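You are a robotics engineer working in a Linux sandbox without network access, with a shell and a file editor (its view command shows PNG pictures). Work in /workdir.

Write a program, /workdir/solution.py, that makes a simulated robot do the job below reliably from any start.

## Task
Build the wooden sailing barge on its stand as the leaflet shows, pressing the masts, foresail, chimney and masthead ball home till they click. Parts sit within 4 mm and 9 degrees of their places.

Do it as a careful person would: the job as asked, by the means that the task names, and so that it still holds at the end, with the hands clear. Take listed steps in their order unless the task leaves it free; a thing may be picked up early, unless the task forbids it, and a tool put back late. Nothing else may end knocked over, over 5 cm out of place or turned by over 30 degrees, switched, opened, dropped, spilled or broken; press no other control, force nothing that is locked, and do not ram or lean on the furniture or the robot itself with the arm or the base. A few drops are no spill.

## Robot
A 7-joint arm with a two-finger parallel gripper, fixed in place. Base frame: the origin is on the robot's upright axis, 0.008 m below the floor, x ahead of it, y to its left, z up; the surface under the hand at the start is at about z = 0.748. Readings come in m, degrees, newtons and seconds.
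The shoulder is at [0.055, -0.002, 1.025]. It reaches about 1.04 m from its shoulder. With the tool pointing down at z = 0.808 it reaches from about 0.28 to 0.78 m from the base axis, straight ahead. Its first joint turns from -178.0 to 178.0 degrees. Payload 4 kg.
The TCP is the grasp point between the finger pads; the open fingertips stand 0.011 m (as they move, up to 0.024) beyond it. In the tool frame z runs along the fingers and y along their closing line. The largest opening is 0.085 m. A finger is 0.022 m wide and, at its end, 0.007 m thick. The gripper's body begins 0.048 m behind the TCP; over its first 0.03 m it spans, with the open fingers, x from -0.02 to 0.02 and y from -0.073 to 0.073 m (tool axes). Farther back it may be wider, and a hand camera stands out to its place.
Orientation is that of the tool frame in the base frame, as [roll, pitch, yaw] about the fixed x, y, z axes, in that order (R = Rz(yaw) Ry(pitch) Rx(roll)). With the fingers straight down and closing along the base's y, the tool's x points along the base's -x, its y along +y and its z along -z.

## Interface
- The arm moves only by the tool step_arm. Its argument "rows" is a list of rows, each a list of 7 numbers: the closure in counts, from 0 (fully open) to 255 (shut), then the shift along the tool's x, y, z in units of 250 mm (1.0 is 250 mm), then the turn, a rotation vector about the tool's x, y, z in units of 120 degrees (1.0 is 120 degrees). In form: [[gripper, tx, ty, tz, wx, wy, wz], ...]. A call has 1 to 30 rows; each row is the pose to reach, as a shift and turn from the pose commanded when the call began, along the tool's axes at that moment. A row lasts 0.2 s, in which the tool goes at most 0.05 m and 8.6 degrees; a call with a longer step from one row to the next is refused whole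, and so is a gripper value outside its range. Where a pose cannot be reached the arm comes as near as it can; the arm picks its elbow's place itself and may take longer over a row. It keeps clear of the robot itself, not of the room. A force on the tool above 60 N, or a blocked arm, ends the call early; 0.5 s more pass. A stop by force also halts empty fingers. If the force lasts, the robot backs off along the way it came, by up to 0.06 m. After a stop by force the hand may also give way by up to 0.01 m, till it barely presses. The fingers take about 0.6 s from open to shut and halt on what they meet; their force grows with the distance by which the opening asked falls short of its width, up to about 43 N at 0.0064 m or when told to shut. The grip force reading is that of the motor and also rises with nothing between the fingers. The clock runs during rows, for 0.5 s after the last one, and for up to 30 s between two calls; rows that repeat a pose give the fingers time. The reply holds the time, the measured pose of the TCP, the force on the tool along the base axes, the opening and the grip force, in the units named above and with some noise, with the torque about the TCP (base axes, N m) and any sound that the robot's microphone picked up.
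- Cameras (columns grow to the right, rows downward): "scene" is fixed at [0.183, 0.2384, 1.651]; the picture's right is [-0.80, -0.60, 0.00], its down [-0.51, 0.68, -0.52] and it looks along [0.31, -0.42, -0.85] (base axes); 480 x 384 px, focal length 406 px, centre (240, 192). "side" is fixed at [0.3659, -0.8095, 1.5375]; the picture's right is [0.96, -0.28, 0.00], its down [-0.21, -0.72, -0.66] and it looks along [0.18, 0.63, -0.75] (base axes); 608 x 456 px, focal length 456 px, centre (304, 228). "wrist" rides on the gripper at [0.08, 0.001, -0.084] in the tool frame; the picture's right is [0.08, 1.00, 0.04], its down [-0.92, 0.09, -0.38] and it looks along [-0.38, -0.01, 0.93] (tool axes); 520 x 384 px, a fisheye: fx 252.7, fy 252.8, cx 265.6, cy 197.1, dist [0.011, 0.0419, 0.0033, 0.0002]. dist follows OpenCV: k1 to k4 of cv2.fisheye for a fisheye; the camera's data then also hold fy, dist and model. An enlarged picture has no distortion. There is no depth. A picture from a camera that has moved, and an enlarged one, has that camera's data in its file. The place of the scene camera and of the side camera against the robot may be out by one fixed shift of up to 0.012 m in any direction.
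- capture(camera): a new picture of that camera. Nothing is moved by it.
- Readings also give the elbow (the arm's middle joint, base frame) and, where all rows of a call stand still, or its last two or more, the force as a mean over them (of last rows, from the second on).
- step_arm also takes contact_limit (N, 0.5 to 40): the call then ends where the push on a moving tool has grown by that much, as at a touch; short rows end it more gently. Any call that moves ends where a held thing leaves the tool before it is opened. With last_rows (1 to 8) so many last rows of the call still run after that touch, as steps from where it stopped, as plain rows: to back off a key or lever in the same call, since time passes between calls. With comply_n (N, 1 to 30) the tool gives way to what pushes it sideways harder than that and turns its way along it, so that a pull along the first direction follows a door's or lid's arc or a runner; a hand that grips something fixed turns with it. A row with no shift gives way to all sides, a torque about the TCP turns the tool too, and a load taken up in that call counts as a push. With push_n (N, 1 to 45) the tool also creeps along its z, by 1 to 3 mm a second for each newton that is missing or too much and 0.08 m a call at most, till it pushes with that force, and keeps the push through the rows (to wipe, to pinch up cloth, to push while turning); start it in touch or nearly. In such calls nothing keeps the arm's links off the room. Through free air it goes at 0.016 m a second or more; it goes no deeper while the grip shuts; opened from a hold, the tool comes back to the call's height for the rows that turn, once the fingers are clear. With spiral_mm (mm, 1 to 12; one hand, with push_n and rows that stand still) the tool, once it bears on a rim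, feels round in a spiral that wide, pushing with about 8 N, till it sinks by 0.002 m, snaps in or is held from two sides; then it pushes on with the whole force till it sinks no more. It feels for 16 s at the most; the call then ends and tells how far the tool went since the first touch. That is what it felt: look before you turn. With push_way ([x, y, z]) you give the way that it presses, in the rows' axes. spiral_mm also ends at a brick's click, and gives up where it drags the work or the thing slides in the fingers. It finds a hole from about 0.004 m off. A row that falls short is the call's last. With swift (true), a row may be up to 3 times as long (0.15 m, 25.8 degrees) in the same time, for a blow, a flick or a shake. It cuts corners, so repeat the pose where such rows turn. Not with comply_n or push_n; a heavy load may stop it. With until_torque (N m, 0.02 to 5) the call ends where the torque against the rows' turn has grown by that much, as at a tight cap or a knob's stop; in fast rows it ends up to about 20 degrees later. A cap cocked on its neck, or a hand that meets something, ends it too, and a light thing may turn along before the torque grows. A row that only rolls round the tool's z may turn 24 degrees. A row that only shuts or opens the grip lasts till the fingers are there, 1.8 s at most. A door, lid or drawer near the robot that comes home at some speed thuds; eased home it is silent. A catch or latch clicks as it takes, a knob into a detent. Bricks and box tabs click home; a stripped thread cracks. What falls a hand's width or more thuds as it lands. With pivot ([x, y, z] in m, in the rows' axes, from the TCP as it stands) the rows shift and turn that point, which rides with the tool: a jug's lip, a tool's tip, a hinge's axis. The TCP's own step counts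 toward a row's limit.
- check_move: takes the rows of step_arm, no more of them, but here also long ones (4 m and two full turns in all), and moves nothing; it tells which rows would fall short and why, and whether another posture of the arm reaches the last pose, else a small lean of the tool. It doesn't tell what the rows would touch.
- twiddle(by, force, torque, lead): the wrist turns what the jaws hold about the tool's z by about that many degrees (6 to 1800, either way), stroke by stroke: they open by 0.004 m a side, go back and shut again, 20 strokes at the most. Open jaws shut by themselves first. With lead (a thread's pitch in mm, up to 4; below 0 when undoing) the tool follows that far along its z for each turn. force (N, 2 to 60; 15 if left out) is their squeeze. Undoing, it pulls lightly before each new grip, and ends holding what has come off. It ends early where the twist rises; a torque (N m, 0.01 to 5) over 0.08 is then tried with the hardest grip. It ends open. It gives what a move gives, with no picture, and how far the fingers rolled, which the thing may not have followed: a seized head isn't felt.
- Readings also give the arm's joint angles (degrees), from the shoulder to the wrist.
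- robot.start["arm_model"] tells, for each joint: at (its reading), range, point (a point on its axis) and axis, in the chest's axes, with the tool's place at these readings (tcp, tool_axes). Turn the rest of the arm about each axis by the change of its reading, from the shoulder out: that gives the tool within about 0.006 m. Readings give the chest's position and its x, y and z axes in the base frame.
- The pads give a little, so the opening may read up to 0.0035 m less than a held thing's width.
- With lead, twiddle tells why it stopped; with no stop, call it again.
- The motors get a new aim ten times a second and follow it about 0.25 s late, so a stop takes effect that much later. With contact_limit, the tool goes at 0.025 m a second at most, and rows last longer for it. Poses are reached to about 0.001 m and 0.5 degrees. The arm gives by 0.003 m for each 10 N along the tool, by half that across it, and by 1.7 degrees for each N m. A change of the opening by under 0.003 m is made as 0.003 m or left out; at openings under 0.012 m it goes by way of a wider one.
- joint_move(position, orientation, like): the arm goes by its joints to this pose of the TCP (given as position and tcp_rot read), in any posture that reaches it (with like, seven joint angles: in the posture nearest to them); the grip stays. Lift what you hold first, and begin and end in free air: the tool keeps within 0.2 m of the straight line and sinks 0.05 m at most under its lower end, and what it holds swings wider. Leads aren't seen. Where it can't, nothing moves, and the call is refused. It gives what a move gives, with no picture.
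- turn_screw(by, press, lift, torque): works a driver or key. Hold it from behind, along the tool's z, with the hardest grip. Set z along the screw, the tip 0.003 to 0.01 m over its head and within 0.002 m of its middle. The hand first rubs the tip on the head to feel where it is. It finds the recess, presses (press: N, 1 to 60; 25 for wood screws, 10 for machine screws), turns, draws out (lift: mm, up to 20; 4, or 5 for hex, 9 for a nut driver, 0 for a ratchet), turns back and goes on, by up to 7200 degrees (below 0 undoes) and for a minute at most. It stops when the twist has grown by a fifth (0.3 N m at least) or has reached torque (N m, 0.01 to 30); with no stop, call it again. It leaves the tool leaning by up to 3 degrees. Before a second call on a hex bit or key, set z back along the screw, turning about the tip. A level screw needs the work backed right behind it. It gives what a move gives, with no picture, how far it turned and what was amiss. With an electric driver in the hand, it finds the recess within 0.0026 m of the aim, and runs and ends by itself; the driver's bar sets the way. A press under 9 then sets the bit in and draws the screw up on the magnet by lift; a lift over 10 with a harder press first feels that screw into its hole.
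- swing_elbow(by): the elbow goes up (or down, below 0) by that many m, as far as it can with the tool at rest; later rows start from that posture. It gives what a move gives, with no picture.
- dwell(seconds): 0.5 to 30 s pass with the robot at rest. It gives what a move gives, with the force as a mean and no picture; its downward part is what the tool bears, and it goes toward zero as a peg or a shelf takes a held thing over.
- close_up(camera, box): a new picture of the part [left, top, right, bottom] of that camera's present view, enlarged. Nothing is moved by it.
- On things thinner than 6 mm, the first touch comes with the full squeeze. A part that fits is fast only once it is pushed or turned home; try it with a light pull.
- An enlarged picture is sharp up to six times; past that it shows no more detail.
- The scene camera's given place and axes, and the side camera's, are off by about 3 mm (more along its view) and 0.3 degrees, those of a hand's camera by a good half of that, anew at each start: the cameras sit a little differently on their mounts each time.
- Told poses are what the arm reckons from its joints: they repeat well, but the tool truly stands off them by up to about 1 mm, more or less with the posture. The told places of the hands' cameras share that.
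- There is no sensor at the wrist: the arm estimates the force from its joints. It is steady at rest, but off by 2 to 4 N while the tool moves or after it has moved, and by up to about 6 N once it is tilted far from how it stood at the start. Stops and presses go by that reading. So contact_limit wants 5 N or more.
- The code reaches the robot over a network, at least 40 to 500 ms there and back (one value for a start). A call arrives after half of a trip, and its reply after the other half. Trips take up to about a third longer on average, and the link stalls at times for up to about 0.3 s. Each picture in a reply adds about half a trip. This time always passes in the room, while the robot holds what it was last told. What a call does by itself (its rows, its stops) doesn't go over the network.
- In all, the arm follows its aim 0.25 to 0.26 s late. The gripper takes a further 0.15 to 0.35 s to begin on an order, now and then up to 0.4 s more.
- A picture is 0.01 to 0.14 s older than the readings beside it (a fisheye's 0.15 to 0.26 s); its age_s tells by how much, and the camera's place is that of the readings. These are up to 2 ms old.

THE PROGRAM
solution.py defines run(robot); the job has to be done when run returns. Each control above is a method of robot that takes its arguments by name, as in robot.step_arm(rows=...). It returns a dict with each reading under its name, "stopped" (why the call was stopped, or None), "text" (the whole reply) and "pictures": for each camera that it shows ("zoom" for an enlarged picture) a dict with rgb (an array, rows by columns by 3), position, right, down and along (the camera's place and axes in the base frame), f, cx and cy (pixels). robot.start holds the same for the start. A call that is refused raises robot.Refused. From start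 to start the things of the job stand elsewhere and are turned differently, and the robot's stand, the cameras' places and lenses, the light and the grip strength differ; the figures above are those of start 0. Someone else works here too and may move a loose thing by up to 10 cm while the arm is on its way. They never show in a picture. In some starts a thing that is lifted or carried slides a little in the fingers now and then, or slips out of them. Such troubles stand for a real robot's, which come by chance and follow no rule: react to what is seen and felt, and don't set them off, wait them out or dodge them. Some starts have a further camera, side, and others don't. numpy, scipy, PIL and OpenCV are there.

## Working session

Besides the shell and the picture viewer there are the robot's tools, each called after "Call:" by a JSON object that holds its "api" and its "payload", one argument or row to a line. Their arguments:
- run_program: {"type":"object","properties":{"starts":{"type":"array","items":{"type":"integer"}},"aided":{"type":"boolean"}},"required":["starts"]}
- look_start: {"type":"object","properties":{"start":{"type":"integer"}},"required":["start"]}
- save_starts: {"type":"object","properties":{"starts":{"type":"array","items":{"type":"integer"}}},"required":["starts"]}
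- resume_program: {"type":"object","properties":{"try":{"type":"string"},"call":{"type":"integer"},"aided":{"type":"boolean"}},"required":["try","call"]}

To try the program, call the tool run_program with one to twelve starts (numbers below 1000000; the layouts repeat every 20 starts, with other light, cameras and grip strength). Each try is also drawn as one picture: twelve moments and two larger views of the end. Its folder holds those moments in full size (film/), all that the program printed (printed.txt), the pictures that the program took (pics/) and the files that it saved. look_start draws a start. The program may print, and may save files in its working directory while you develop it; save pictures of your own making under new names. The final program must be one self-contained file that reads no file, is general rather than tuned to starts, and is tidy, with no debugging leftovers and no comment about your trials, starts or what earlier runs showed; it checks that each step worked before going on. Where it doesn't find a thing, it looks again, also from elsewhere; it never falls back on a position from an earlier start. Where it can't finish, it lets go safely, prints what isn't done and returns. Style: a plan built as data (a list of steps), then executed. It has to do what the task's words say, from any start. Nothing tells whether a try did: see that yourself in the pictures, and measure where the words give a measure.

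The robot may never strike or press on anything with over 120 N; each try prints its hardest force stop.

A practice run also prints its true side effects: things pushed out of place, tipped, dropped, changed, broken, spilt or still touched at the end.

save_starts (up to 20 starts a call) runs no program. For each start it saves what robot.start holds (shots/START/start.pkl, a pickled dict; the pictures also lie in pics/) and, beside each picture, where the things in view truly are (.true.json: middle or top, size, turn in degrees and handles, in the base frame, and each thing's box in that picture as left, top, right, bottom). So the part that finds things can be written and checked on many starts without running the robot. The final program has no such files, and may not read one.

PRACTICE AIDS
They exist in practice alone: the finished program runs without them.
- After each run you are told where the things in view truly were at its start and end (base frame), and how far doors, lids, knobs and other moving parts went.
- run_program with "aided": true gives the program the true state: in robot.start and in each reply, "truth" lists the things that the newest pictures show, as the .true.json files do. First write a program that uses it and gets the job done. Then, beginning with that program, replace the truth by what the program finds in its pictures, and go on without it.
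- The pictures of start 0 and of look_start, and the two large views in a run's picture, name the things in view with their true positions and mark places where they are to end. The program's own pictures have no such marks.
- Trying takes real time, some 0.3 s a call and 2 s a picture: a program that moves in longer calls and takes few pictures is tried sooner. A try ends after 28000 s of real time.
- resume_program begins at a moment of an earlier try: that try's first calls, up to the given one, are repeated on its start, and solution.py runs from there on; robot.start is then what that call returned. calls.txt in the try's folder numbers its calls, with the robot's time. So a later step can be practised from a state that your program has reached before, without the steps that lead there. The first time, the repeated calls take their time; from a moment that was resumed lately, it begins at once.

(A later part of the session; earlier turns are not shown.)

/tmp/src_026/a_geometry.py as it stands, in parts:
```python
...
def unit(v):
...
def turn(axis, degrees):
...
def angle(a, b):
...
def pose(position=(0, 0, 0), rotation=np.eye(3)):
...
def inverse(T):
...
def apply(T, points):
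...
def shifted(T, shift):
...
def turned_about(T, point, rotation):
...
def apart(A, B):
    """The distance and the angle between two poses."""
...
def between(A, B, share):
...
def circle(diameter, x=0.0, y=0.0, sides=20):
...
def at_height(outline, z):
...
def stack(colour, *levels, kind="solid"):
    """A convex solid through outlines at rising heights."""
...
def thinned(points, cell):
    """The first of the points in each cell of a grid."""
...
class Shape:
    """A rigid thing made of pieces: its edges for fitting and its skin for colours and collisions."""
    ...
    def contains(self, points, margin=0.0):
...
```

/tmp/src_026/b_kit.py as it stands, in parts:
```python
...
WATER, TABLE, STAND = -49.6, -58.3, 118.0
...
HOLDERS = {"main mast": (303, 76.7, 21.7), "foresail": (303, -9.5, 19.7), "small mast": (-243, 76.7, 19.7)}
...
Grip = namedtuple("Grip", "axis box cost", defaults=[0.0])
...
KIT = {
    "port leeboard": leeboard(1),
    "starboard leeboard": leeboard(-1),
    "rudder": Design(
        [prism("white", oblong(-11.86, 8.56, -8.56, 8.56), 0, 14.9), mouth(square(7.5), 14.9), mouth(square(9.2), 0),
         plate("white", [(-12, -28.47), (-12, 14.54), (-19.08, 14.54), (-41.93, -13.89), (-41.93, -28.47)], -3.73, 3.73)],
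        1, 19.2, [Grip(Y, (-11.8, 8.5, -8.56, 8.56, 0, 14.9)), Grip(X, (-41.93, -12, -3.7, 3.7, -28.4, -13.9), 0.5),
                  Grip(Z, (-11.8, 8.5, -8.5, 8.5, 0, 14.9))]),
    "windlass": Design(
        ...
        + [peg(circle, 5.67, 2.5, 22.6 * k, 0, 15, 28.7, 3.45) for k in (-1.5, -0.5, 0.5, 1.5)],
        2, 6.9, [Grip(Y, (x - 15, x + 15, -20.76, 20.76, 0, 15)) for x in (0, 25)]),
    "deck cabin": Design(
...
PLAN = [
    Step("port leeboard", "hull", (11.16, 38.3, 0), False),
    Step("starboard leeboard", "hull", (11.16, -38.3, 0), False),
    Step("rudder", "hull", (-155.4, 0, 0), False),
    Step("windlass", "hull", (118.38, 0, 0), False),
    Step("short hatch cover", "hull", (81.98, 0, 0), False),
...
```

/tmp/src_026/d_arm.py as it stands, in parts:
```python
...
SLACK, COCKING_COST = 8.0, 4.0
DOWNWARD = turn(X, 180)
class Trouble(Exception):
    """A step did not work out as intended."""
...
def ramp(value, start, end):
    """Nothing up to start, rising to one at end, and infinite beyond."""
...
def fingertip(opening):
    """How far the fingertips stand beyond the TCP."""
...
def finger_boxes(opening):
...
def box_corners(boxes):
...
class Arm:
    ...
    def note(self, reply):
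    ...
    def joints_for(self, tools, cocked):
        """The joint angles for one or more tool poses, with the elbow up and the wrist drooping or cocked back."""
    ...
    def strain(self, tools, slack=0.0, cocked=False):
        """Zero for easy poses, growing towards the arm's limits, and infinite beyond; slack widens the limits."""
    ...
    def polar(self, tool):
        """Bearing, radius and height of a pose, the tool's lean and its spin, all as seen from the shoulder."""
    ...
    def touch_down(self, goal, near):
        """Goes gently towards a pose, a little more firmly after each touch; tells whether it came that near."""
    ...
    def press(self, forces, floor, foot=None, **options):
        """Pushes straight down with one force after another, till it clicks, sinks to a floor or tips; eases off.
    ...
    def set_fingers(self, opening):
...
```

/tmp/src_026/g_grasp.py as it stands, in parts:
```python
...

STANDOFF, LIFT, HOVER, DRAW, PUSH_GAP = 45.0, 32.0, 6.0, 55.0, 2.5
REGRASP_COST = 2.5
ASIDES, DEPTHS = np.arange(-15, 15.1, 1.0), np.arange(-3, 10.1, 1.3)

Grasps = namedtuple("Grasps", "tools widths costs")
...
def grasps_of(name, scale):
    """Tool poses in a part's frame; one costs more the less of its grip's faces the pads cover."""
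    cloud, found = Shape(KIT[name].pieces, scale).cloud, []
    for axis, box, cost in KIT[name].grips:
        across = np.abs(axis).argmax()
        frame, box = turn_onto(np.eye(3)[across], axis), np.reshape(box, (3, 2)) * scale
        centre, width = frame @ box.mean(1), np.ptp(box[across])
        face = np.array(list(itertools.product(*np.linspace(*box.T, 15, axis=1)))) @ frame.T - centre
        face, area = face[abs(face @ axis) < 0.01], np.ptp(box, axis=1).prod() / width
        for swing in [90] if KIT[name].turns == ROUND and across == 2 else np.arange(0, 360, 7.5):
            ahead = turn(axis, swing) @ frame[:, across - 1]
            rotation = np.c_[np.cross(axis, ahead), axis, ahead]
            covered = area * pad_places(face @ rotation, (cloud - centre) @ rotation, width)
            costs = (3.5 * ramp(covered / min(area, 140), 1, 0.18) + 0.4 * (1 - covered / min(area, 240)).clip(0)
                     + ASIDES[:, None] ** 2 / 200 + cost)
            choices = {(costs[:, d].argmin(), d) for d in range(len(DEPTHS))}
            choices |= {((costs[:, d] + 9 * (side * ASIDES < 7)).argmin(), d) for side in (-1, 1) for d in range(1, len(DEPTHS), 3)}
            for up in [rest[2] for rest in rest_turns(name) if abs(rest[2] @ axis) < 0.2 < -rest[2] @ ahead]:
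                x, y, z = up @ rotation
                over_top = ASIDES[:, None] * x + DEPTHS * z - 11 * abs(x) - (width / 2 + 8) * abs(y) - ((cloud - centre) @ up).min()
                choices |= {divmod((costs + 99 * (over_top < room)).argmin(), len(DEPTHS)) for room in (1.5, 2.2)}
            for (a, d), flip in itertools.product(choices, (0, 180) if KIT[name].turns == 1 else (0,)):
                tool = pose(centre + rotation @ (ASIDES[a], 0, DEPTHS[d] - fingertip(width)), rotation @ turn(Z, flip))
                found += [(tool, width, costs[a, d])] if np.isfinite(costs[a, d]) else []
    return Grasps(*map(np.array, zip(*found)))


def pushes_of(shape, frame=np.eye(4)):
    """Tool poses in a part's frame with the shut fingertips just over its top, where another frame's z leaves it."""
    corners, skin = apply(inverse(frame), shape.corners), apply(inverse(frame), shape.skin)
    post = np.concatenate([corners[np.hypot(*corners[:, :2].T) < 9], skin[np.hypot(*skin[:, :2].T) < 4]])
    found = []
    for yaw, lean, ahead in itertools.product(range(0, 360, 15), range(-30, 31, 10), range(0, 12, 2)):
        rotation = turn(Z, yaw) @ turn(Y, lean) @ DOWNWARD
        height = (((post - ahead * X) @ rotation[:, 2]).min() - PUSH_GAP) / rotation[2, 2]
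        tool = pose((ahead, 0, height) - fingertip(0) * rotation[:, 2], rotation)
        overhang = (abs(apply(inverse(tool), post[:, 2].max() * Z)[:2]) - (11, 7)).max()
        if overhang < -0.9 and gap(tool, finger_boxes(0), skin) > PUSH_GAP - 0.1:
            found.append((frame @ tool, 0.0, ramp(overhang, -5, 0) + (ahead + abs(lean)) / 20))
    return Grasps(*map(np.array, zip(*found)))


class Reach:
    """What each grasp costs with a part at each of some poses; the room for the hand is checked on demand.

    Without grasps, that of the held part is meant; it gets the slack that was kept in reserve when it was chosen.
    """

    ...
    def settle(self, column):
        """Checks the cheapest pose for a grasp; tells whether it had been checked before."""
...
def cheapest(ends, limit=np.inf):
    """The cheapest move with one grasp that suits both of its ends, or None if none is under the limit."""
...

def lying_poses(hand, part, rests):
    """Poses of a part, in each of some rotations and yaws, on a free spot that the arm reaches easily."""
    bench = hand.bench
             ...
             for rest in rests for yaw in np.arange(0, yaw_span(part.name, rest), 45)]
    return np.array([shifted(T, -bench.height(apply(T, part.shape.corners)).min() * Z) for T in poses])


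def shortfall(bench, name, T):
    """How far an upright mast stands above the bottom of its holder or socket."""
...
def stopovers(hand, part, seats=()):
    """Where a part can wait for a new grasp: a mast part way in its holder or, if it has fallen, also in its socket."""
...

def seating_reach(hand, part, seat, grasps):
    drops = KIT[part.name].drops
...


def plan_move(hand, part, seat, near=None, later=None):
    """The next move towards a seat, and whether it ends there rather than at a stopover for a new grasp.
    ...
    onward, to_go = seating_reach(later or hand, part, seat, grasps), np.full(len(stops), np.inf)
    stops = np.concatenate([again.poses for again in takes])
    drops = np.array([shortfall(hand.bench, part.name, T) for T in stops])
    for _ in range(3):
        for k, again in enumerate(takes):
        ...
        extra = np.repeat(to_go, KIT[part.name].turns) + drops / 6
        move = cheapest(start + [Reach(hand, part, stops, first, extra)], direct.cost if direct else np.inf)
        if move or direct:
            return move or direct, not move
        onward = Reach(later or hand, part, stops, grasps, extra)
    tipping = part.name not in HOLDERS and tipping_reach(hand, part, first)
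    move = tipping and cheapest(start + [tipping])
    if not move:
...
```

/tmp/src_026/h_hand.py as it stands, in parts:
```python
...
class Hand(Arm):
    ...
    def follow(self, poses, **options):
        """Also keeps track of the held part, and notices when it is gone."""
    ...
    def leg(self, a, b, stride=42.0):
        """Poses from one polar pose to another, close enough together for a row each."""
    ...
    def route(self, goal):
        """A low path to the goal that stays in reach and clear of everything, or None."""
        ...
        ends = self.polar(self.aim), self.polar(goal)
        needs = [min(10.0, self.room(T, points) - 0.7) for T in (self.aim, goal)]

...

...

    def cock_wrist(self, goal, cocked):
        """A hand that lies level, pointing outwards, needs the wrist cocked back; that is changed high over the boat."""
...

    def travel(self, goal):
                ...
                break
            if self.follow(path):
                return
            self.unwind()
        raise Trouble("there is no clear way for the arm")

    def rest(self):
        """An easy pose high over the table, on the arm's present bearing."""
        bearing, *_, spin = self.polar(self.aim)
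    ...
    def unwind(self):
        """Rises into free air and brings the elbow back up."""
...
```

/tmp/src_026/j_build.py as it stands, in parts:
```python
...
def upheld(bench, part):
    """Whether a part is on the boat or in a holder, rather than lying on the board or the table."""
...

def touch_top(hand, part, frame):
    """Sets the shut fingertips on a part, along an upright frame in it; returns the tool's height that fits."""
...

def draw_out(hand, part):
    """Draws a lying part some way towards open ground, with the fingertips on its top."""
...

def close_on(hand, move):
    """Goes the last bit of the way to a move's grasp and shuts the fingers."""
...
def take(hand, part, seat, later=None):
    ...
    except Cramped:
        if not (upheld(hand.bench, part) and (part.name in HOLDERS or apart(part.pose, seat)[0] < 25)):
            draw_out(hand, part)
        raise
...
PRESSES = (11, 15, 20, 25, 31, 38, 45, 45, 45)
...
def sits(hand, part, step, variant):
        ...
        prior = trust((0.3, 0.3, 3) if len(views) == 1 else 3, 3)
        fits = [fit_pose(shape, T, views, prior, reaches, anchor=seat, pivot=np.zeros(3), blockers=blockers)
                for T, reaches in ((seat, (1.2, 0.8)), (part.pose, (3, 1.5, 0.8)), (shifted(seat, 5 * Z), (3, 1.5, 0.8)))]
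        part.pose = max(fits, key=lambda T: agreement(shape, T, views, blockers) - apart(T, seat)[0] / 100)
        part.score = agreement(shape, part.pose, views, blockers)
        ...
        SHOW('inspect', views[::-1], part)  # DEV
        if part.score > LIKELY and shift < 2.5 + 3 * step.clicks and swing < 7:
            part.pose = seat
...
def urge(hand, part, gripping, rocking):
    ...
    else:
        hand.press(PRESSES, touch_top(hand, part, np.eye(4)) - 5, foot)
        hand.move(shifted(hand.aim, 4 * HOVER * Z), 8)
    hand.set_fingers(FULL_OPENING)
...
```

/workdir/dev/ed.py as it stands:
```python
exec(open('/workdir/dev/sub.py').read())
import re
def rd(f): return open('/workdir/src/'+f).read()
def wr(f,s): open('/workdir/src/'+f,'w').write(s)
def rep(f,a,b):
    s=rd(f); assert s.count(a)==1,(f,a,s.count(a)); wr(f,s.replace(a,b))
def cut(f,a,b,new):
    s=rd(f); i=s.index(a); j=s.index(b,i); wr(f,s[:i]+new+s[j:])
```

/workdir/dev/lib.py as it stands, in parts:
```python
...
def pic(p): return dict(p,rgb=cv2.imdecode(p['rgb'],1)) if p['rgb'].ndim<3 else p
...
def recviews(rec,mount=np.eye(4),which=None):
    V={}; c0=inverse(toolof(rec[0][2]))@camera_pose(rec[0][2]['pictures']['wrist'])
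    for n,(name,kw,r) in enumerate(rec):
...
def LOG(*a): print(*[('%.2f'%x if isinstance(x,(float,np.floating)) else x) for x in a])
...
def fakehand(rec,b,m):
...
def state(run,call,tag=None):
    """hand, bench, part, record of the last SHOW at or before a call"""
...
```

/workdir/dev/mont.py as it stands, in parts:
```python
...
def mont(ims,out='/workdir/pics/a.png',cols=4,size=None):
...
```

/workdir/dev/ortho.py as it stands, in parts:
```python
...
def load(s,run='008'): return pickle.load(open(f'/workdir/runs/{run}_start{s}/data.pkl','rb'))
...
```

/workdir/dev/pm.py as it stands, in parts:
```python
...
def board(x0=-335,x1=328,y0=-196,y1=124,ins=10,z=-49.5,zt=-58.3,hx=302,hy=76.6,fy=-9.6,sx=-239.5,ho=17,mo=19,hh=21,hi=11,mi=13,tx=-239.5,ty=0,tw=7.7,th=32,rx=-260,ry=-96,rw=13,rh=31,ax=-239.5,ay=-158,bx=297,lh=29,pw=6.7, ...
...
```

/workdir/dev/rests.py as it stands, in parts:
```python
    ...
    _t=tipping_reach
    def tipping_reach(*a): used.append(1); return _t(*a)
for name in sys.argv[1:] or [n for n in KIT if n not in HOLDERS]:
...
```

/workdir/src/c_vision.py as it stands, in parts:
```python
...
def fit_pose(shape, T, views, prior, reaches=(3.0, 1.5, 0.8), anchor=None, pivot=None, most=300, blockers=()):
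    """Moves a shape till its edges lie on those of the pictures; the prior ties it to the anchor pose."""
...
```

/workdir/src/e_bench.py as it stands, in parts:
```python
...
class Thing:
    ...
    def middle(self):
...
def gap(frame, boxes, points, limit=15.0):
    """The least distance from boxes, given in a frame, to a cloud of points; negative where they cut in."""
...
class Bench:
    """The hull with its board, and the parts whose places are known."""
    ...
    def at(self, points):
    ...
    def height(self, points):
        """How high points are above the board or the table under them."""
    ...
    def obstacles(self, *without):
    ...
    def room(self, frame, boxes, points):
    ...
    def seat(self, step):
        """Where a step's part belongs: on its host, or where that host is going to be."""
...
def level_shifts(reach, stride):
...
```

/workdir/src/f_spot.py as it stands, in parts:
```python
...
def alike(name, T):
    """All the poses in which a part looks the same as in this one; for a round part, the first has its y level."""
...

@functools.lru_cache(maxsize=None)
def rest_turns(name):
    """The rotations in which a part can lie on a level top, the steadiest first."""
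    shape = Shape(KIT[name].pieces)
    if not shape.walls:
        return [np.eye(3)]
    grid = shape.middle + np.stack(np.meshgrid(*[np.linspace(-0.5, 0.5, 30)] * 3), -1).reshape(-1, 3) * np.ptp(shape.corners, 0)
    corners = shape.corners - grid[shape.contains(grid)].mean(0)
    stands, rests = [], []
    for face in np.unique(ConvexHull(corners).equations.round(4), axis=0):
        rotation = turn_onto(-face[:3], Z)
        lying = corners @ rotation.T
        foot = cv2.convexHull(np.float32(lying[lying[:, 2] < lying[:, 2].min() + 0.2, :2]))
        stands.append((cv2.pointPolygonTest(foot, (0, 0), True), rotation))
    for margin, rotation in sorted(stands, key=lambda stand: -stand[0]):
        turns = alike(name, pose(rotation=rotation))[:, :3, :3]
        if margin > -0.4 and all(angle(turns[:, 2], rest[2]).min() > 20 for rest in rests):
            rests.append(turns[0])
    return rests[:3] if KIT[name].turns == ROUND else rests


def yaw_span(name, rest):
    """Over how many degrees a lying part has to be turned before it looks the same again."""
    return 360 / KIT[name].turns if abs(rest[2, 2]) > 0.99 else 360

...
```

```bash
cd /workdir && cat > /tmp/e.py <<'EOF'
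exec(open('/workdir/dev/ed.py').read())
rep('f_spot.py','''@functools.lru_cache(maxsize=None)
def rest_turns(name):
    """The rotations in which a part can lie on a level top, the steadiest first."""
    shape = Shape(KIT[name].pieces)
    if not shape.walls:
        return [np.eye(3)]
    grid = shape.middle + np.stack(np.meshgrid(*[np.linspace(-0.5, 0.5, 30)] * 3), -1).reshape(-1, 3) * np.ptp(shape.corners, 0)
    corners = shape.corners - grid[shape.contains(grid)].mean(0)
    stands, rests = [], []
''','''@functools.lru_cache(maxsize=None)
def balanced_corners(name):
    """A part's corners as seen from its centre of mass."""
    shape = Shape(KIT[name].pieces)
    grid = shape.middle + np.stack(np.meshgrid(*[np.linspace(-0.5, 0.5, 30)] * 3), -1).reshape(-1, 3) * np.ptp(shape.corners, 0)
    return shape.corners - (grid[shape.contains(grid)].mean(0) if shape.walls else shape.middle)


def topples_to(name, up):
    """Which direction of a part ends upwards, when it is let go on a level top with the given one upwards."""
    corners = balanced_corners(name)
    for _ in range(400):
        foot = corners[(corners @ up).argmin()]
        up = unit(up + 0.015 * unit(foot - foot @ up * up))
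    return up


@functools.lru_cache(maxsize=None)
def rest_turns(name):
    """The rotations in which a part can lie on a level top, the steadiest first."""
    if KIT[name].pieces[0].kind == "ring":
        return [np.eye(3)]
    corners, stands, rests = balanced_corners(name), [], []
''')
cut('g_grasp.py','def tipping_reach','def seating_reach','''def tipping_reach(hand, part, grasps, stops, costs):
    """Slanting poses in which to let go of a part, so that it tips into one of some stopovers."""
    found = []
    for (T, cost), heading, slant in itertools.product(zip(stops, costs), range(0, 360, 90), (18, 36)):
        hinge = turn(Z, heading) @ np.cross(Z, T[:3, abs(T[2, :3]).argmin()])
        if np.isfinite(cost) and angle(topples_to(part.name, turn(hinge, slant + 6)[2] @ T[:3, :3]), T[2, :3]) < 12:
            T = turned_about(T, apply(T, part.shape.middle), turn(hinge, slant))
            found += [(same, cost + slant / 18) for same in alike(part.name, grounded(hand.bench, part.shape, T))]
    return found and Reach(hand, part, np.array([T for T, _ in found]), grasps, [cost for _, cost in found])


''')
rep('g_grasp.py','''    return np.array([shifted(T, -bench.height(apply(T, part.shape.corners)).min() * Z) for T in poses])
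''','''    return np.array([grounded(bench, part.shape, T) for T in poses])
''')
rep('g_grasp.py','''def lying_poses(''','''def grounded(bench, shape, T):
    return shifted(T, -bench.height(apply(T, shape.corners)).min() * Z)


def lying_poses(''')
rep('g_grasp.py','''    stops = np.concatenate([again.poses for again in takes])
    drops = np.array([shortfall(hand.bench, part.name, T) for T in stops])
''','''    poses = np.concatenate([again.poses for again in takes])
    drops = np.array([shortfall(hand.bench, part.name, T) for T in poses])
''')
rep('g_grasp.py','[Reach(hand, part, stops, first, extra)]','[Reach(hand, part, poses, first, extra)]')
rep('g_grasp.py','''part, stops, grasps, extra)
    tipping = part.name not in HOLDERS and tipping_reach(hand, part, first)''','''part, poses, grasps, extra)
    tipping = part.name not in HOLDERS and tipping_reach(hand, part, first, stops, to_go)''')
rep('b_kit.py','''Grip(Z, (-11.8, 8.5, -8.5, 8.5, 0, 14.9))]),''','''Grip(Z, (-11.8, 8.5, -8.5, 8.5, 0, 14.9)), Grip(Z, (-19, -12, -3.7, 3.7, -28.47, 14.7), 0.5)]),''')
rep('b_kit.py','''for x in (0, 25)]),''','''for x in (0, 25)] + [Grip(Z, (-12, 12, 13, 20.7, 0, 15), 0.5)]),''')
EOF
python3 /tmp/e.py; grep -n "def seating_reach" src/g_grasp.py; python3 dev/rests.py rudder "long hatch cover" chimney | sed 's/  */ /g'
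```

```text
183:def seating_reach(hand, part, seat, grasps):
rudder [-0.8 0. 0.6] -> [0. 0. 1.] 3.5 -> seat 0.4 0s
rudder [ 0.8 0. -0.6] -> TIP[ 0.6 -0. 0.8] 7.7 1s
rudder [ 0. 0. -1.] -> TIP[-1. 0. -0.] 10.3 1s
rudder [0. 0. 1.] -> seat 0.4 0s
rudder [ 0. -1. 0.2] -> FAIL 1s
rudder [0. 1. 0.2] -> FAIL 1s
long hatc [0. 0. 1.] -> seat 0.3 0s
long hatc [ 0. 0.6 -0.8] -> [1. 0. 0.] 12.2 -> seat 2.3 0s
long hatc [1. 0. 0.] -> [-1. -0. 0.] 6.9 -> seat 2.7 0s
long hatc [0. 1. 0.] -> [1. 0. 0.] 10.5 -> [1. 0. 0.] 4.8 -> seat 2.3 1s
long hatc [ 0. 0. -1.] -> [1. 0. 0.] 7.3 -> seat 2.3 0s
chimney [ 0. 0. -1.] -> TIP[ 0.8 0. -0.5] 9.7 5s
chimney [0. 0. 1.] -> seat 0.0 0s
chimney [1. 0. 0.1] -> seat 4.7 1s
```

```bash
cd /workdir && cat > /tmp/t.py <<'EOF'
exec(open('/workdir/dev/lib.py').read())
d='/workdir/runs/026_start1'; T,k,m=pickle.load(open(d+'/cal.pkl','rb')); f=open(d+'/rec.pkl','rb'); rec=[pickle.load(f)]
name='rudder'; step=PLAN[2]
b=Bench(T,k); h=fakehand(rec,b,m); p=Thing(name,b.shapes[name],pose(b.at((0,-160,WATER))),1.); b.parts.append(p)
P=lying_poses(h,p,[rest_turns(name)[5]]); p.pose=P[-1]
G=grasps_of(name,k); R=Reach(h,p,P,G)
ok=[]
for c in range(len(G.costs)):
    while np.isfinite(R.costs[:,c].min()) and not R.settle(c): pass
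    if np.isfinite(R.costs[:,c].min()): ok.append(c)
best={}
for c in ok:
    g=G.tools[c]; key=(round(G.widths[c]),tuple(g[:3,2].round(2)+0))
    v=(round(G.costs[c]+R.costs[:,c].min(),1),apply(g,(0,0,fingertip(G.widths[c]))).round().tolist())
    best[key]=min(best.get(key,v),v)
for key in sorted(best): 
    if abs(key[1][1])<0.9: print(key[0],np.array(key[1]),*best[key])
EOF
python3 /tmp/t.py
```

```text
15 [-0.87 -0.5   0.  ] 3.0 [-7.0, 5.0, 8.0]
15 [-0.79 -0.61  0.  ] 2.5 [-8.0, 4.0, 8.0]
15 [-0.71 -0.71  0.  ] 2.0 [-8.0, 3.0, 8.0]
15 [-0.61 -0.79  0.  ] 1.4 [-9.0, 3.0, 8.0]
15 [-0.5  -0.87  0.  ] 1.1 [-1.0, 1.0, 8.0]
15 [ 0.5  -0.87  0.  ] 0.8 [3.0, 2.0, 8.0]
15 [ 0.61 -0.79  0.  ] 1.4 [5.0, 3.0, 8.0]
15 [ 0.71 -0.71  0.  ] 1.9 [6.0, 4.0, 8.0]
15 [ 0.79 -0.61  0.  ] 2.3 [7.0, 5.0, 8.0]
15 [ 0.87 -0.5   0.  ] 2.7 [10.0, 6.0, 8.0]
30 [ 0.   -0.87 -0.5 ] 4.2 [-27.0, 1.0, -25.0]
30 [ 0.   -0.87  0.5 ] 5.8 [-27.0, 2.0, -11.0]
30 [ 0.   -0.79 -0.61] 4.6 [-27.0, 3.0, -25.0]
30 [ 0.   -0.79  0.61] 6.8 [-27.0, 3.0, -9.0]
30 [ 0.   -0.71 -0.71] 5.1 [-27.0, 5.0, -25.0]
30 [ 0.   -0.71  0.71] 7.1 [-27.0, 4.0, -10.0]
30 [ 0.   -0.61 -0.79] 5.4 [-27.0, 6.0, -25.0]
```

```bash
cd /workdir && cat > /tmp/e.py <<'EOF'
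exec(open('/workdir/dev/ed.py').read())
rep('b_kit.py',''', Grip(Z, (-19, -12, -3.7, 3.7, -28.47, 14.7), 0.5)]),''',''']
        + [Grip(Z, (-11.8, 0, *span, 0, 14.9), 0.5) for span in ((2, 8.5), (-8.5, -2))]),''')
EOF
python3 /tmp/e.py; python3 dev/rests.py rudder | sed 's/  */ /g'; for s in 0 4 3 6; do echo == $s; grep  "INJECT\|TROUBLE\|^search\|^push" runs/026_start$s/log.txt | tail -n +2 | sed 's/ vs truth//; s/  */ /g' | cut -c1-130 | uniq -c | head -14; done
```

```text
rudder [-0.8 0. 0.6] -> [0. 0. 1.] 3.5 -> seat 0.4 0s
rudder [ 0.8 0. -0.6] -> TIP[ 0.6 -0. 0.8] 7.7 1s
rudder [ 0. 0. -1.] -> TIP[-1. 0. -0.] 10.3 1s
rudder [0. 0. 1.] -> seat 0.4 0s
rudder [ 0. -1. 0.2] -> FAIL 1s
rudder [0. 1. 0.2] -> FAIL 1s
== 0
      1 INJECT starboard leeboard [-195.21 -287.92 12.97]
      1 TROUBLE starboard leeboard it slipped out of the fingers
      1 search starboard 0.90 [-163. -331. -50.] 21 ; missing []
      1 INJECT foresail [182.27 0.37 96.63]
      1 TROUBLE foresail it slipped out of the fingers
      1 search foresail 0.92 [261. -4. -11.] 26 ; missing []
      1 push 1.14 [-37. 764. 843. 2. -20. 7.] [-76. -2. 33.] [-0.6 0.8 0.1]
      1 TROUBLE foresail there is no room to grasp it
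      1 search masthead 0.94 [ 202. -214. -49.] 0 ; foresail 0.83 [268. 23. -42.] 92 ; topsail 0.81 [ 84. -330. -45.] 5 ; missing []
      1 push 2.52 [-35. 787. 789. 17. -24. 35.] [-44. -10. 51.] [-0.6 -0.5 -0.6]
      1 TROUBLE foresail there is no room to grasp it
      1 push 2.64 [ -32. 786. 789. 22. -21. -133.] [-44. -10. 51.] [0.4 0.5 0.8]
      1 TROUBLE foresail there is no room to grasp it
      1 search masthead 0.96 [ 202. -214. -49.] 0 ; foresail 0.91 [172. 66. -46.] 90 ; topsail 0.79 [ 84. -331. -45.] 4 ; missing []
== 4
      1 INJECT deck cabin [-118.39 -101.27 52.88]
      1 TROUBLE deck cabin it slipped out of the fingers
      1 search deck cabi 1.00 [-110. -104. -34.] 0 ; missing []
      1 INJECT foresail [105.21 -2.13 96.42]
      1 TROUBLE foresail it slipped out of the fingers
      1 search foresail 0.49 [ 263. -460. -21.] 85 ; missing []
      1 TROUBLE foresail it is no longer where it was
      1 search masthead 0.98 [ 228. -139. -40.] 0 ; topsail 0.90 [-285. 9. -36.] 4 ; foresail 0.58 [ 388. -554. -20.] 30 ; missing []
      1 TROUBLE foresail it is no longer where it was
      1 search foresail 0.71 [ 361. -460. -40.] 133 ; missing []
      1 TROUBLE foresail it is no longer where it was
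      1 search masthead 0.96 [ 228. -139. -40.] 0 ; topsail 0.90 [-285. 9. -36.] 4 ; foresail 0.51 [ 118. -636. -51.] 88 ; missing []
      1 TROUBLE foresail it is no longer where it was
      1 search foresail 0.52 [-312. -576. -55.] 89 ; missing []
== 3
      1 TROUBLE port leeboard there is no clear way for the arm
      1 INJECT windlass [107.57 -7.65 44.81]
      1 TROUBLE windlass it slipped out of the fingers
      1 search missing ['windlass']
      1 search boat 110.00 windlass 0.77 [105.12 -14.65 10.33] [0.01 0. 1. ]
      1 TROUBLE windlass there is no room to grasp it
      1 search deck cabi 0.93 [-136. -159. -34.] 0 ; long hatc 0.90 [ -76. -246. -39.] 5 ; barrel 0.88 [ 185. -122. -38.] 0 ; masthead 0.8
      2 TROUBLE windlass there is no room to grasp it
      1 search deck cabi 0.93 [-136. -159. -34.] 0 ; barrel 0.88 [ 12. -224. -47.] 0 ; barrel 0.87 [ 185. -122. -38.] 0 ; long hatc 0.87 [
      2 TROUBLE windlass there is no room to grasp it
      1 search deck cabi 0.94 [-135. -159. -34.] 0 ; barrel 0.88 [ 12. -223. -47.] 0 ; masthead 0.88 [ 124. -342. -49.] 0 ; long hatc 0.87
      1 TROUBLE windlass there is no room to grasp it
== 6
      1 INJECT rudder [-182.21 -4.52 30.22]
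      1 TROUBLE rudder it slipped out of the fingers
      1 search rudder 0.87 [-238. -13. -42.] 80 ; missing []
      1 TROUBLE rudder there is no room for the fingers over it
      1 search masthead 0.96 [ 52. -143. -40.] 0 ; barrel 0.92 [ 192. -179. -38.] 0 ; topsail 0.92 [ 153. -316. -44.] 5 ; barrel 0.89 [ -9
      2 TROUBLE rudder there is no room for the fingers over it
      1 search masthead 0.97 [ 52. -144. -40.] 0 ; deck cabi 0.96 [-202. -169. -34.] 0 ; barrel 0.94 [ 192. -179. -38.] 0 ; topsail 0.92 [
      2 TROUBLE rudder there is no room for the fingers over it
      1 search masthead 0.97 [ 52. -143. -40.] 0 ; barrel 0.93 [ 192. -179. -38.] 0 ; topsail 0.92 [ 153. -316. -44.] 5 ; long hatc 0.91 [
      1 TROUBLE rudder there is no room for the fingers over it
```

```bash
cd /workdir && cat > /tmp/t.py <<'EOF'
exec(open('/workdir/dev/lib.py').read())
import re
ims=[]
for s,tag,nth in ((0,'INJECT foresail',0),(0,'foresail 0.83',0),(0,'foresail 0.91',0),(4,'INJECT foresail',0),(3,'INJECT windlass',0),(6,'INJECT rudder',0)):
    d='/workdir/runs/026_start%d'%s; L=open(d+'/log.txt').read(); n=int(re.findall(r'#(\d+) close_up wrist',L[L.index(tag):])[nth])
    f=open(d+'/rec.pkl','rb'); r=[pickle.load(f) for _ in range(n+1)][-1]; ims.append(pic(r[2]['pictures']['zoom'])['rgb'])
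mont(ims,cols=3,size=400)
EOF
python3 /tmp/t.py
```

```text
(no output)
```

View /workdir/pics/a.png

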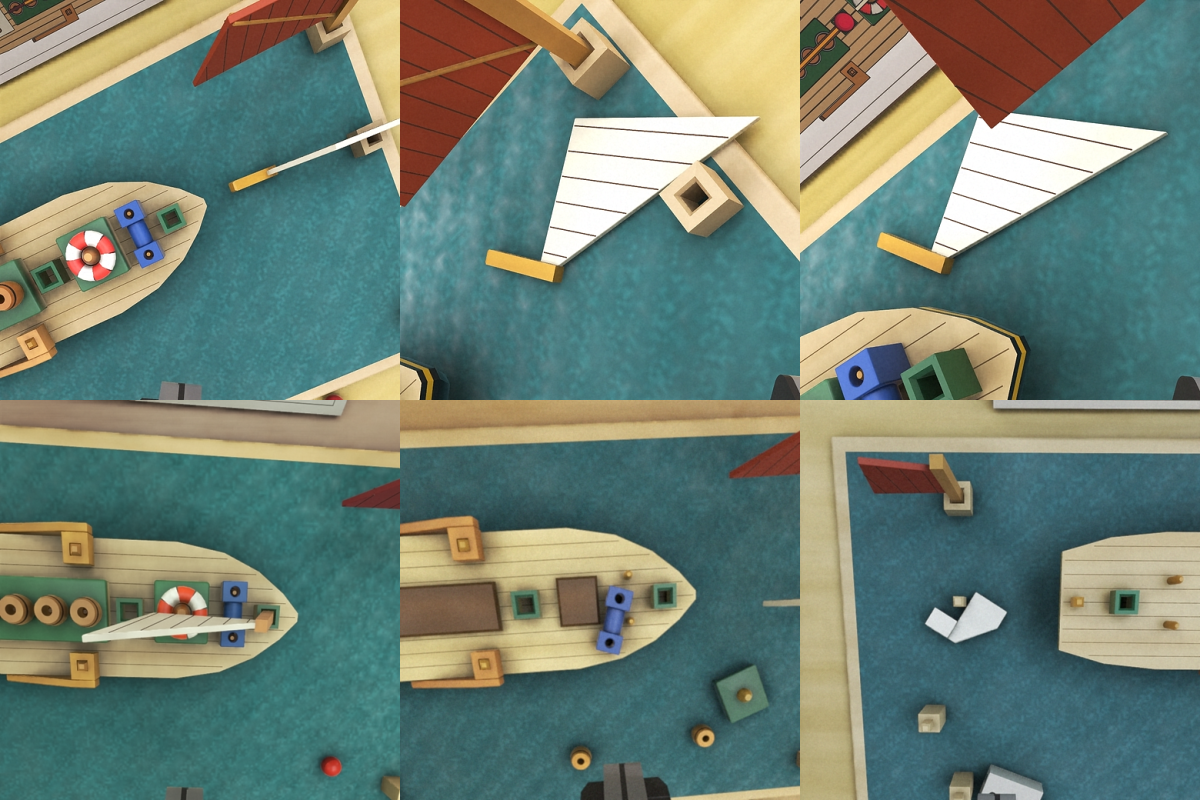

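```bash
cd /workdir && cat > dev/slips.py <<'EOF'
import glob,re,sys
n=0
for f in sorted(glob.glob('/workdir/runs/0*/log.txt')):
    run=f.split('/')[-2]
    if run[:3] < (sys.argv[1] if len(sys.argv)>1 else '0'): continue
    takes=0; inj=False; out=[]
    for l in open(f):
        if l.startswith('take '): takes+=1
        if l.startswith('INJECT'): inj=True
        if 'TROUBLE' in l and 'slipped' in l:
            if not inj: out.append('%s@%d'%(l[8:].split(' it ')[0],takes))
            inj=False
    n+=takes>=18
    if out: print(run,takes,out,end=' | ')
print('\nfull runs',n)
EOF
python3 dev/slips.py
```

```text
013_start0 21 ['port leeboard@4', 'deck cabin@12', 'barrel@16'] | 013_start13 14 ['starboard leeboard@4'] | 014_start15 23 ['deck cabin@9', 'deck cabin@10'] | 018_start44 23 ['lifebuoy@15'] | 018_start45 20 ['long hatch cover@9'] | 018_start50 19 ['port leeboard@2'] | 018_start54 29 ['starboard leeboard@5', 'rudder@8', 'topsail@26'] | 018_start57 17 ['small mast@17'] | 025_start51 23 ['topsail@1'] | 025_start59 17 ['barrel@13', 'barrel@17'] | 026_start5 14 ['rudder@7'] | 
full runs 38
```

```bash
cd /workdir && grep -B9 -m1 "no clear way" runs/026_start3/log.txt | sed -e 's/mean force: \[[^]]*\]//' -e 's/  */ /g' | cut -c1-250; echo; grep "TROUBLE\|^search\|REFUSED\|^push\|leant\|stopped in" runs/026_start7/log.txt | grep -v "as much as was asked" | sed -e 's/mean force: \[[^]]*\]//' -e 's/  */ /g' | cut -c1-200 | uniq -c | sed -n 2,22p
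```

```text
 #117 step_arm 3 t 265.40 [ 548. -394.2 806.9] F [-0.5, -0.9, -1.2] op 36.4 j [-27, 64, 34, 50, -30, 80, 18] 
 #118 step_arm 12 {'contact_limit': 6} t 268.50 [ 545. -392.5 777.5] F [-1.6, -0.6, -1.0] op 36.4 j [-27, 65, 33, 52, -30, 76, 18] 
 #119 step_arm 3 t 270.10 [ 545. -392.1 777. ] F [-1.1, -1.3, -1.5] op 24.8 j [-27, 65, 33, 53, -30, 76, 18] 
 #120 step_arm 5 t 271.80 [ 545.5 -392.2 809.3] F [-1.5, -0.2, -1.3] op 24.8 j [-27, 63, 34, 51, -29, 79, 18] 
 #121 close_up wrist
 #122 close_up scene
watch [0. 0. 0.]
hold port leeboard [0.69, 0.5] [156, 81] 0.72 slid [ 0.19 -0.46 -1.47] turned [1.32 3.42 0.31] vs truth 
 #123 swing_elbow 0 {'by': 0.3} t 274.10 [ 545.6 -392.2 809.4] F [-0.8, 0.6, -1.9] op 24.8 j [-34, 61, 13, 51, -11, 76, 9] out of reach, approached as far as the arm can: row 1
TROUBLE port leeboard there is no clear way for the arm

      1 TROUBLE port leeboard it slipped out of the fingers
      1 search port leeb 0.74 [ 7. 109. -44.] 90 ; missing []
      1 TROUBLE starboard leeboard it did not stay on its seat
      1 TROUBLE starboard leeboard it is no longer where it was
      1 search topsail 0.96 [-263. -15. -36.] 5 ; deck cabi 0.93 [ -84. -352. -43.] 0 ; rudder 0.93 [-281. -162. -28.] 0 ; barrel 0.90 [ 49. -179. -38.] 0 ; lifebuoy 0.90 [ 100. -141. -44.] 0 ; long hatc 0.87
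      1 REFUSED joint_move it found no way there; nothing moved
      1 TROUBLE starboard leeboard it found no way there; nothing moved
      1 REFUSED joint_move it found no way there; nothing moved
      1 TROUBLE starboard leeboard it found no way there; nothing moved
      1 search topsail 0.97 [-263. -15. -36.] 5 ; deck cabi 0.93 [ -84. -352. -43.] 0 ; rudder 0.92 [-280. -162. -28.] 0 ; lifebuoy 0.90 [ 100. -141. -44.] 0 ; barrel 0.90 [ 49. -179. -38.] 0 ; long hatc 0.89
      1 TROUBLE starboard leeboard it is no longer where it was
      1 search starboard 0.83 [ -57. -806. -50.] 21 ; missing []
      1 REFUSED joint_move it found no way there; nothing moved
      1 TROUBLE starboard leeboard it found no way there; nothing moved
      1 search topsail 0.96 [-263. -15. -36.] 5 ; rudder 0.93 [-281. -161. -28.] 0 ; deck cabi 0.92 [ -84. -352. -43.] 0 ; lifebuoy 0.90 [ 100. -141. -44.] 0 ; barrel 0.89 [ 49. -179. -38.] 0 ; long hatc 0.87
      1 TROUBLE starboard leeboard it is no longer where it was
```

```bash
cd /workdir; diff -rq src /tmp/src_026; grep -A8 -m1 "no clear way" runs/026_start3/log.txt | sed -e 's/mean force: \[[^]]*\]//' -e 's/  */ /g' | cut -c1-150;  grep -m1 "^take port" runs/026_start3/log.txt; cat > /tmp/t.py <<'EOF'
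exec(open('/workdir/dev/lib.py').read())
h,b,p,S,rec=state('026_start3',122,'hold'); h.note(rec[123][2]); h.aim=h.tool
h.held=p; h.hold=inverse(h.tool)@p.pose; h.width=24.5
mv,final=plan_move(h,p,b.seat(PLAN[0])); print(final,mv.cost)
goal=shifted(mv.goal,(19.2+18)*Z)@inverse(h.hold); print(h.polar(h.aim),h.polar(goal),h.route(goal) is not None)
pts=b.obstacles(p); print(h.room(h.aim,pts),h.room(goal,pts)); print(h.joints_for(np.array([h.aim,goal]),False))
a,e=h.polar(h.aim),h.polar(goal); a[2]=e[2]
P=h.leg(a,e,60); print(h.strain(P,SLACK+2)); print(np.array([h.room(T,pts) for T in P]))
EOF
python3 /tmp/t.py
```

```text
Files src/b_kit.py and /tmp/src_026/b_kit.py differ
Files src/c_vision.py and /tmp/src_026/c_vision.py differ
Files src/e_bench.py and /tmp/src_026/e_bench.py differ
Files src/f_spot.py and /tmp/src_026/f_spot.py differ
Files src/g_grasp.py and /tmp/src_026/g_grasp.py differ
TROUBLE port leeboard there is no clear way for the arm
 #124 step_arm 9 t 278.40 [ 462. -293.5 812.8] F [-1.2, -0.5, -0.6] op 24.8 j [-28, 45, 8, 85, 1, 58, 33] 
 #125 step_arm 16 {'contact_limit': 6} t 282.10 [ 462.4 -293.6 777.1] F [-1.5, -0.3, 0.3] op 24.8 j [-28, 49, 8, 86, 1, 53, 33] stopped in row 15: the
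 #126 step_arm 4 {'contact_limit': 9} t 283.50 [ 462.5 -293.7 777.1] F [-3.2, 0.7, 7.5] op 24.8 j [-28, 49, 8, 86, 1, 53, 33] 
 #127 step_arm 4 {'contact_limit': 12} t 285.00 [ 462.8 -293.8 777.1] F [-3.9, 0.6, 13.4] op 24.8 j [-28, 49, 8, 86, 1, 53, 33] 
 #128 step_arm 3 t 287.00 [ 462.8 -293.6 777.1] F [-0.5, -0.6, 0.0] op 36.9 j [-28, 49, 8, 86, 1, 53, 33] 
 #129 step_arm 5 t 288.70 [ 470.7 -292.1 813.9] F [-1.1, -0.9, -1.4] op 36.9 j [-27, 46, 8, 84, 1, 59, 33] 
 #130 step_arm 3 t 290.90 [ 470.6 -292.1 813.7] F [-1.1, -0.8, -1.4] op 84.8 j [-27, 46, 8, 84, 1, 59, 33] 
 #131 step_arm 9 t 293.40 [ 372.8 -278.1 870.2] F [-1.2, 0.5, -1.2] op 84.8 j [-39, 22, 4, 117, -4, 31, 42] 
take port leeboard cost 2.45 width 24.50 opening 36.50 polar [-39. 624. 777.  -0.   7.   3.] put [ -1. 704. 832. -15.  -1. -88.] axis [ 0. -1.  0.] tip [1. 4. 8.]
True 1.077284561844384
[-38.93 624.2  809.4   -0.63   6.77   3.64] [ -1.38 704.65 868.07 -11.6    0.75 -87.61] False
9.045942076406732 7.0159825537061025
[[-38.63  60.84   0.    50.25   0.61  75.69   3.16]
 [  3.63  70.7    0.    17.95  11.5   93.06 -92.19]]
[0.01 0.03 0.05 0.07 0.1  0.14 0.18 0.24 0.31 0.39 0.49 0.61 0.76 0.96]
[15.   15.   15.   15.   15.   15.    4.19 10.05  8.85 -1.8  -1.8   7.4  -2.57  7.02]
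```

```bash
cd /workdir && cat > /tmp/e.py <<'EOF'
exec(open('/workdir/dev/ed.py').read())
# travel
rep('h_hand.py','''            if self.follow(path):
                return
            self.unwind()
''','''            if self.follow(path):
                return
            struck = self.stopped
            self.unwind()
            if struck:
                break
''')
cut('h_hand.py','        needs = [min(10.0','    def cock_wrist','''        needs = [self.room(T, points) - 0.7 for T in (self.aim, goal)]
        ways = sorted(itertools.product((0, 25, 55, 90, 140, 200, 270), (0, 25, 70, 180), (1, 0.5, 0)),
                      key=lambda way: way[0] + 0.7 * way[1] + 150 * (1 - way[2]))

        def passable(a, b, need):
            poses = self.leg(a, b, 14.0)
            stuck = np.isinf(self.strain(poses, SLACK + 2, self.cocked))
            return (not stuck[stuck.argmin() if a is ends[0] else 0:].any()
                    and all(self.room(T, points) > need for T in poses[1:]))

        for margin, (rise, draw_in, lean) in itertools.product((10.0, 4.0), ways):
            top = max(ends[0][2], ends[1][2]) + rise
            a, b = (np.r_[end[0], end[1] + np.clip(480 - end[1], -draw_in, draw_in), top, end[3:5] * lean, end[5]] for end in ends)
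            if (passable(ends[0], a, min(margin, needs[0])) and passable(b, ends[1], min(margin, needs[1]))
                    and passable(a, b, margin if rise else min(margin, max(5.0, min(needs))))):
                return np.concatenate([self.leg(p, q)[1:] for p, q in ((ends[0], a), (a, b), (b, ends[1]))])
        return None

''')
# grasps
rep('g_grasp.py','ASIDES, DEPTHS = np.arange(-15, 15.1, 1.0), np.arange(-3, 10.1, 1.3)','ASIDES, DEPTHS = np.arange(-18, 18.1, 1.0), np.arange(-8.2, 10.1, 1.3)')
rep('g_grasp.py','''            choices = {(costs[:, d].argmin(), d) for d in range(len(DEPTHS))}
            choices |= {((costs[:, d] + 9 * (side * ASIDES < 7)).argmin(), d) for side in (-1, 1) for d in range(1, len(DEPTHS), 3)}
''','''            choices = {(costs[:, d].argmin(), d) for d in range(len(DEPTHS))}
            choices |= {((costs[:, d] + 9 * (ASIDES / aside < 1)).argmin(), d)
                        for aside in (-13, -7, 7, 13) for d in range(2, len(DEPTHS), 3)}
''')
rep('g_grasp.py','''                     + ASIDES[:, None] ** 2 / 200 + cost)''','''                     + ASIDES[:, None] ** 2 / 200 + (-3 - DEPTHS).clip(0) / 5 + cost)''')
rep('b_kit.py',''']
        + [Grip(Z, (-11.8, 0, *span, 0, 14.9), 0.5) for span in ((2, 8.5), (-8.5, -2))]),''',''']),''')
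cut('g_grasp.py','def pushes_of','class Reach','''def pushes_of(shape):
    """Tool poses in an upright part's frame with the shut fingertips just over the top of its axis."""
    post = shape.corners[np.hypot(*shape.corners[:, :2].T) < 9]
    found = []
    for yaw, lean, ahead in itertools.product(range(0, 360, 15), range(-30, 31, 10), range(0, 12, 2)):
        rotation = turn(Z, yaw) @ turn(Y, lean) @ DOWNWARD
        height = (((post - ahead * X) @ rotation[:, 2]).min() - PUSH_GAP) / rotation[2, 2]
        tool = pose((ahead, 0, height) - fingertip(0) * rotation[:, 2], rotation)
        overhang = (abs(apply(inverse(tool), post[:, 2].max() * Z)[:2]) - (11, 7)).max()
        if overhang < -0.9 and gap(tool, finger_boxes(0), shape.skin) > PUSH_GAP - 0.1:
            found.append((tool, 0.0, ramp(overhang, -5, 0) + (ahead + abs(lean)) / 20))
    return Grasps(*map(np.array, zip(*found)))


def nudges_of(part, way):
    """Tool poses in a lying part's frame with the shut fingertips behind it, to push it one way, or else on its top."""
    cloud, fingers = part.cloud(), finger_boxes(6) + [(0, 0), (0, 0), (-STANDOFF, 0)]
    foot = np.r_[cloud[:, :2].mean(0), cloud[:, 2].min() + PUSH_GAP]
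    aside, ahead = 0.35 * part.shape.radius * np.cross(Z, way), 0.5 * part.shape.radius * way
    starts = [(foot, -way, 0), (foot + aside, -way, 2), (foot - aside, -way, 2), (foot, Z, 3), (foot + ahead, Z, 3)]
    found = []
    for (spot, back, cost), roll, pitch, yaw in itertools.product(starts, (-25, 0, 25), (-25, 0, 25), range(0, 360, 90)):
        rotation = np.c_[way, np.cross(Z, way), Z] @ turn(X, roll) @ turn(Y, pitch) @ turn(Z, yaw) @ DOWNWARD
        corners = box_corners(fingers).reshape(-1, 3) @ rotation.T
        tool = start = pose(spot - corners[corners[:, 2] < corners[:, 2].min() + 0.5].mean(0), rotation)
        while gap(tool, fingers, cloud) < PUSH_GAP:
            tool = shifted(tool, 2 * back)
        found.append((inverse(part.pose) @ tool, 0.0, np.inf if tool is start else cost + np.hypot(roll, pitch) / 30))
    return Grasps(*map(np.array, zip(*found)))


def plan_nudge(hand, part):
    """The move that pushes a lying part some way towards open ground, round whatever stands in between."""
    cloud, obstacles = thinned(part.cloud() * (X + Y), 8.0), hand.bench.obstacles(part)
    walls = cKDTree(obstacles[obstacles[:, 2] > part.cloud()[:, 2].min() + 4] * (X + Y))
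    shifts = level_shifts(12 * 36, 12).reshape(73, 73, 3)
    room = walls.query(cloud + shifts[:, :, None], distance_upper_bound=50)[0]
    out = abs(np.linalg.norm((part.middle() + shifts - hand.shoulder)[..., :2], axis=-1) - 490)
    toll = 1 + (room.min(-1) < 20) + 2 * (room.min(-1) < 5) + 15 * (room < 5).mean(-1) + (out - 230).clip(0) / 30
    left = np.where((room.min(-1) > 45) & (out < 120), 0, 1e4)
    for _ in range(100):
        left = np.minimum(left, toll + cv2.erode(left, cv2.getStructuringElement(cv2.MORPH_CROSS, (3, 3))))
        left = np.minimum(left, 1.4 * toll + cv2.erode(left, np.ones((3, 3))))
    ways = at_height(circle(2, sides=16), 0)
    cells = tuple(np.rint(36 + np.multiply.outer(ways[:, :2].T, np.linspace(1, NUDGE / 12, 5))).astype(int))
    detours = (toll[cells].sum(1) + left[cells][:, -1]) / 3
    best = None
    for k in detours.argsort()[:10]:
        grasps = nudges_of(part, ways[k])
        ends = [Reach(hand, part, shifted(part.pose, share * NUDGE * ways[k])[None], grasps, detours[k] / 3) for share in (0, 0.5, 1)]
        best = cheapest(ends, best.cost if best else np.inf) or best
    if best is None:
        raise Trouble("there is no room for the fingers beside it")
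    return best


''')
rep('g_grasp.py','STANDOFF, LIFT, HOVER, DRAW, PUSH_GAP = 45.0, 32.0, 6.0, 55.0, 2.5','STANDOFF, LIFT, HOVER, NUDGE, PUSH_GAP = 45.0, 32.0, 6.0, 50.0, 2.5')
cut('j_build.py','def touch_top','def close_on','''def point_at(hand, move):
    """Shuts the fingers where there is room for that, and brings them gently to a move's start."""
    tool = move.start @ move.grasp
    LOG('point', move.cost, hand.polar(tool).round(), apply(move.grasp, (0, 0, fingertip(0))).round(), 'shift', (inverse(hand.bench.board.pose) @ (move.goal - move.start))[:3, 3].round())  # DEV
    jaws, obstacles = np.array([[(-20, 20), (-50, 50), (-50, fingertip(0))]]), hand.bench.obstacles()
    clear = hand.aim
    while gap(clear, jaws, obstacles) < 8:
        clear = clear @ pose((0, 0, -5))
    hand.travel(clear)
    hand.set_fingers(0)
    hand.travel(tool @ pose((0, 0, -25)))
    hand.touch_down(shifted(tool, -1.0 * Z), 3.0)


def nudge(hand, part):
    """Pushes a lying part some way towards open ground, or draws it with the fingertips on its top."""
    move = plan_nudge(hand, part)
    point_at(hand, move)
    if apply(hand.tool, box_corners(finger_boxes(0)))[..., 2].min() > part.cloud()[:, 2].min() + 4.5:
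        hand.press([6], hand.tool[2, 3] - 8)
    origin = hand.tool
    hand.move(shifted(hand.aim, (move.goal - move.start)[:3, 3]), 4, contact_limit=8)
    part.pose = shifted(part.pose, 0.85 * (hand.tool - origin)[:3, 3] * (X + Y))
    hand.move(hand.aim @ pose((0, 0, -STANDOFF)), 8)


''')
rep('j_build.py','''        if not (upheld(hand.bench, part) and (part.name in HOLDERS or apart(part.pose, seat)[0] < 25)):
            draw_out(hand, part)''','''        homes = [seat, hand.bench.holders.get(part.name, seat)]
        if part.pose[2, 2] < 0.9 or all(np.linalg.norm((part.pose - home)[:2, 3]) > 5 for home in homes):
            nudge(hand, part)''')
rep('j_build.py','''        hand.press(PRESSES, touch_top(hand, part, np.eye(4)) - 5, foot)
''','''        move = cheapest([Reach(hand, part, part.pose[None], pushes_of(part.shape))])
        if move is None:
            raise Trouble("there is no room for the fingers over it")
        point_at(hand, move)
        hand.touch_down(shifted(hand.aim, -3.5 * Z), 8.0)
        hand.press(PRESSES, (move.start @ move.grasp)[2, 3] - PUSH_GAP - 5, foot)
''')
# sits: yaw play
rep('j_build.py','''        fits = [fit_pose(shape, T, views, prior, reaches, anchor=seat, pivot=np.zeros(3), blockers=blockers)
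                for T, reaches in ((seat, (1.2, 0.8)), (part.pose, (3, 1.5, 0.8)), (shifted(seat, 5 * Z), (3, 1.5, 0.8)))]
''','''        starts = [seat, part.pose, shifted(seat, 5 * Z)] + [seat @ pose(rotation=turn(Z, yaw)) for yaw in (-6, -3, 3, 6)]
        fits = [fit_pose(shape, T, views, prior, (1.2, 0.8) if T is seat else (3, 1.5, 0.8), seat, np.zeros(3), blockers=blockers)
                for T in starts]
''')
rep('j_build.py','swing < 7:','swing < 8:')
EOF
python3 /tmp/e.py; python3 dev/rests.py rudder windlass | sed 's/  */ /g'
```

```text
rudder [-0.8 0. 0.6] -> [0. 0. 1.] 3.5 -> seat 0.4 0s
rudder [ 0.8 0. -0.6] -> TIP[ 0.6 -0. 0.8] 7.7 1s
rudder [ 0. 0. -1.] -> TIP[-1. 0. -0.] 10.3 1s
rudder [0. 0. 1.] -> seat 0.4 0s
rudder [ 0. -1. 0.2] -> TIP[ 0.6 -0. 0.8] 11.5 2s
rudder [0. 1. 0.2] -> TIP[ 0.6 -0. 0.8] 11.7 2s
windlass [1. 0. 0.] -> [-1. -0. 0.] 5.6 -> seat 3.0 0s
windlass [0. 1. 0.] -> seat 6.0 0s
windlass [0. 0. 1.] -> seat 0.6 0s
windlass [ 0. 0. -1.] -> [0. 1. 0.] 11.2 -> seat 6.0 0s
```

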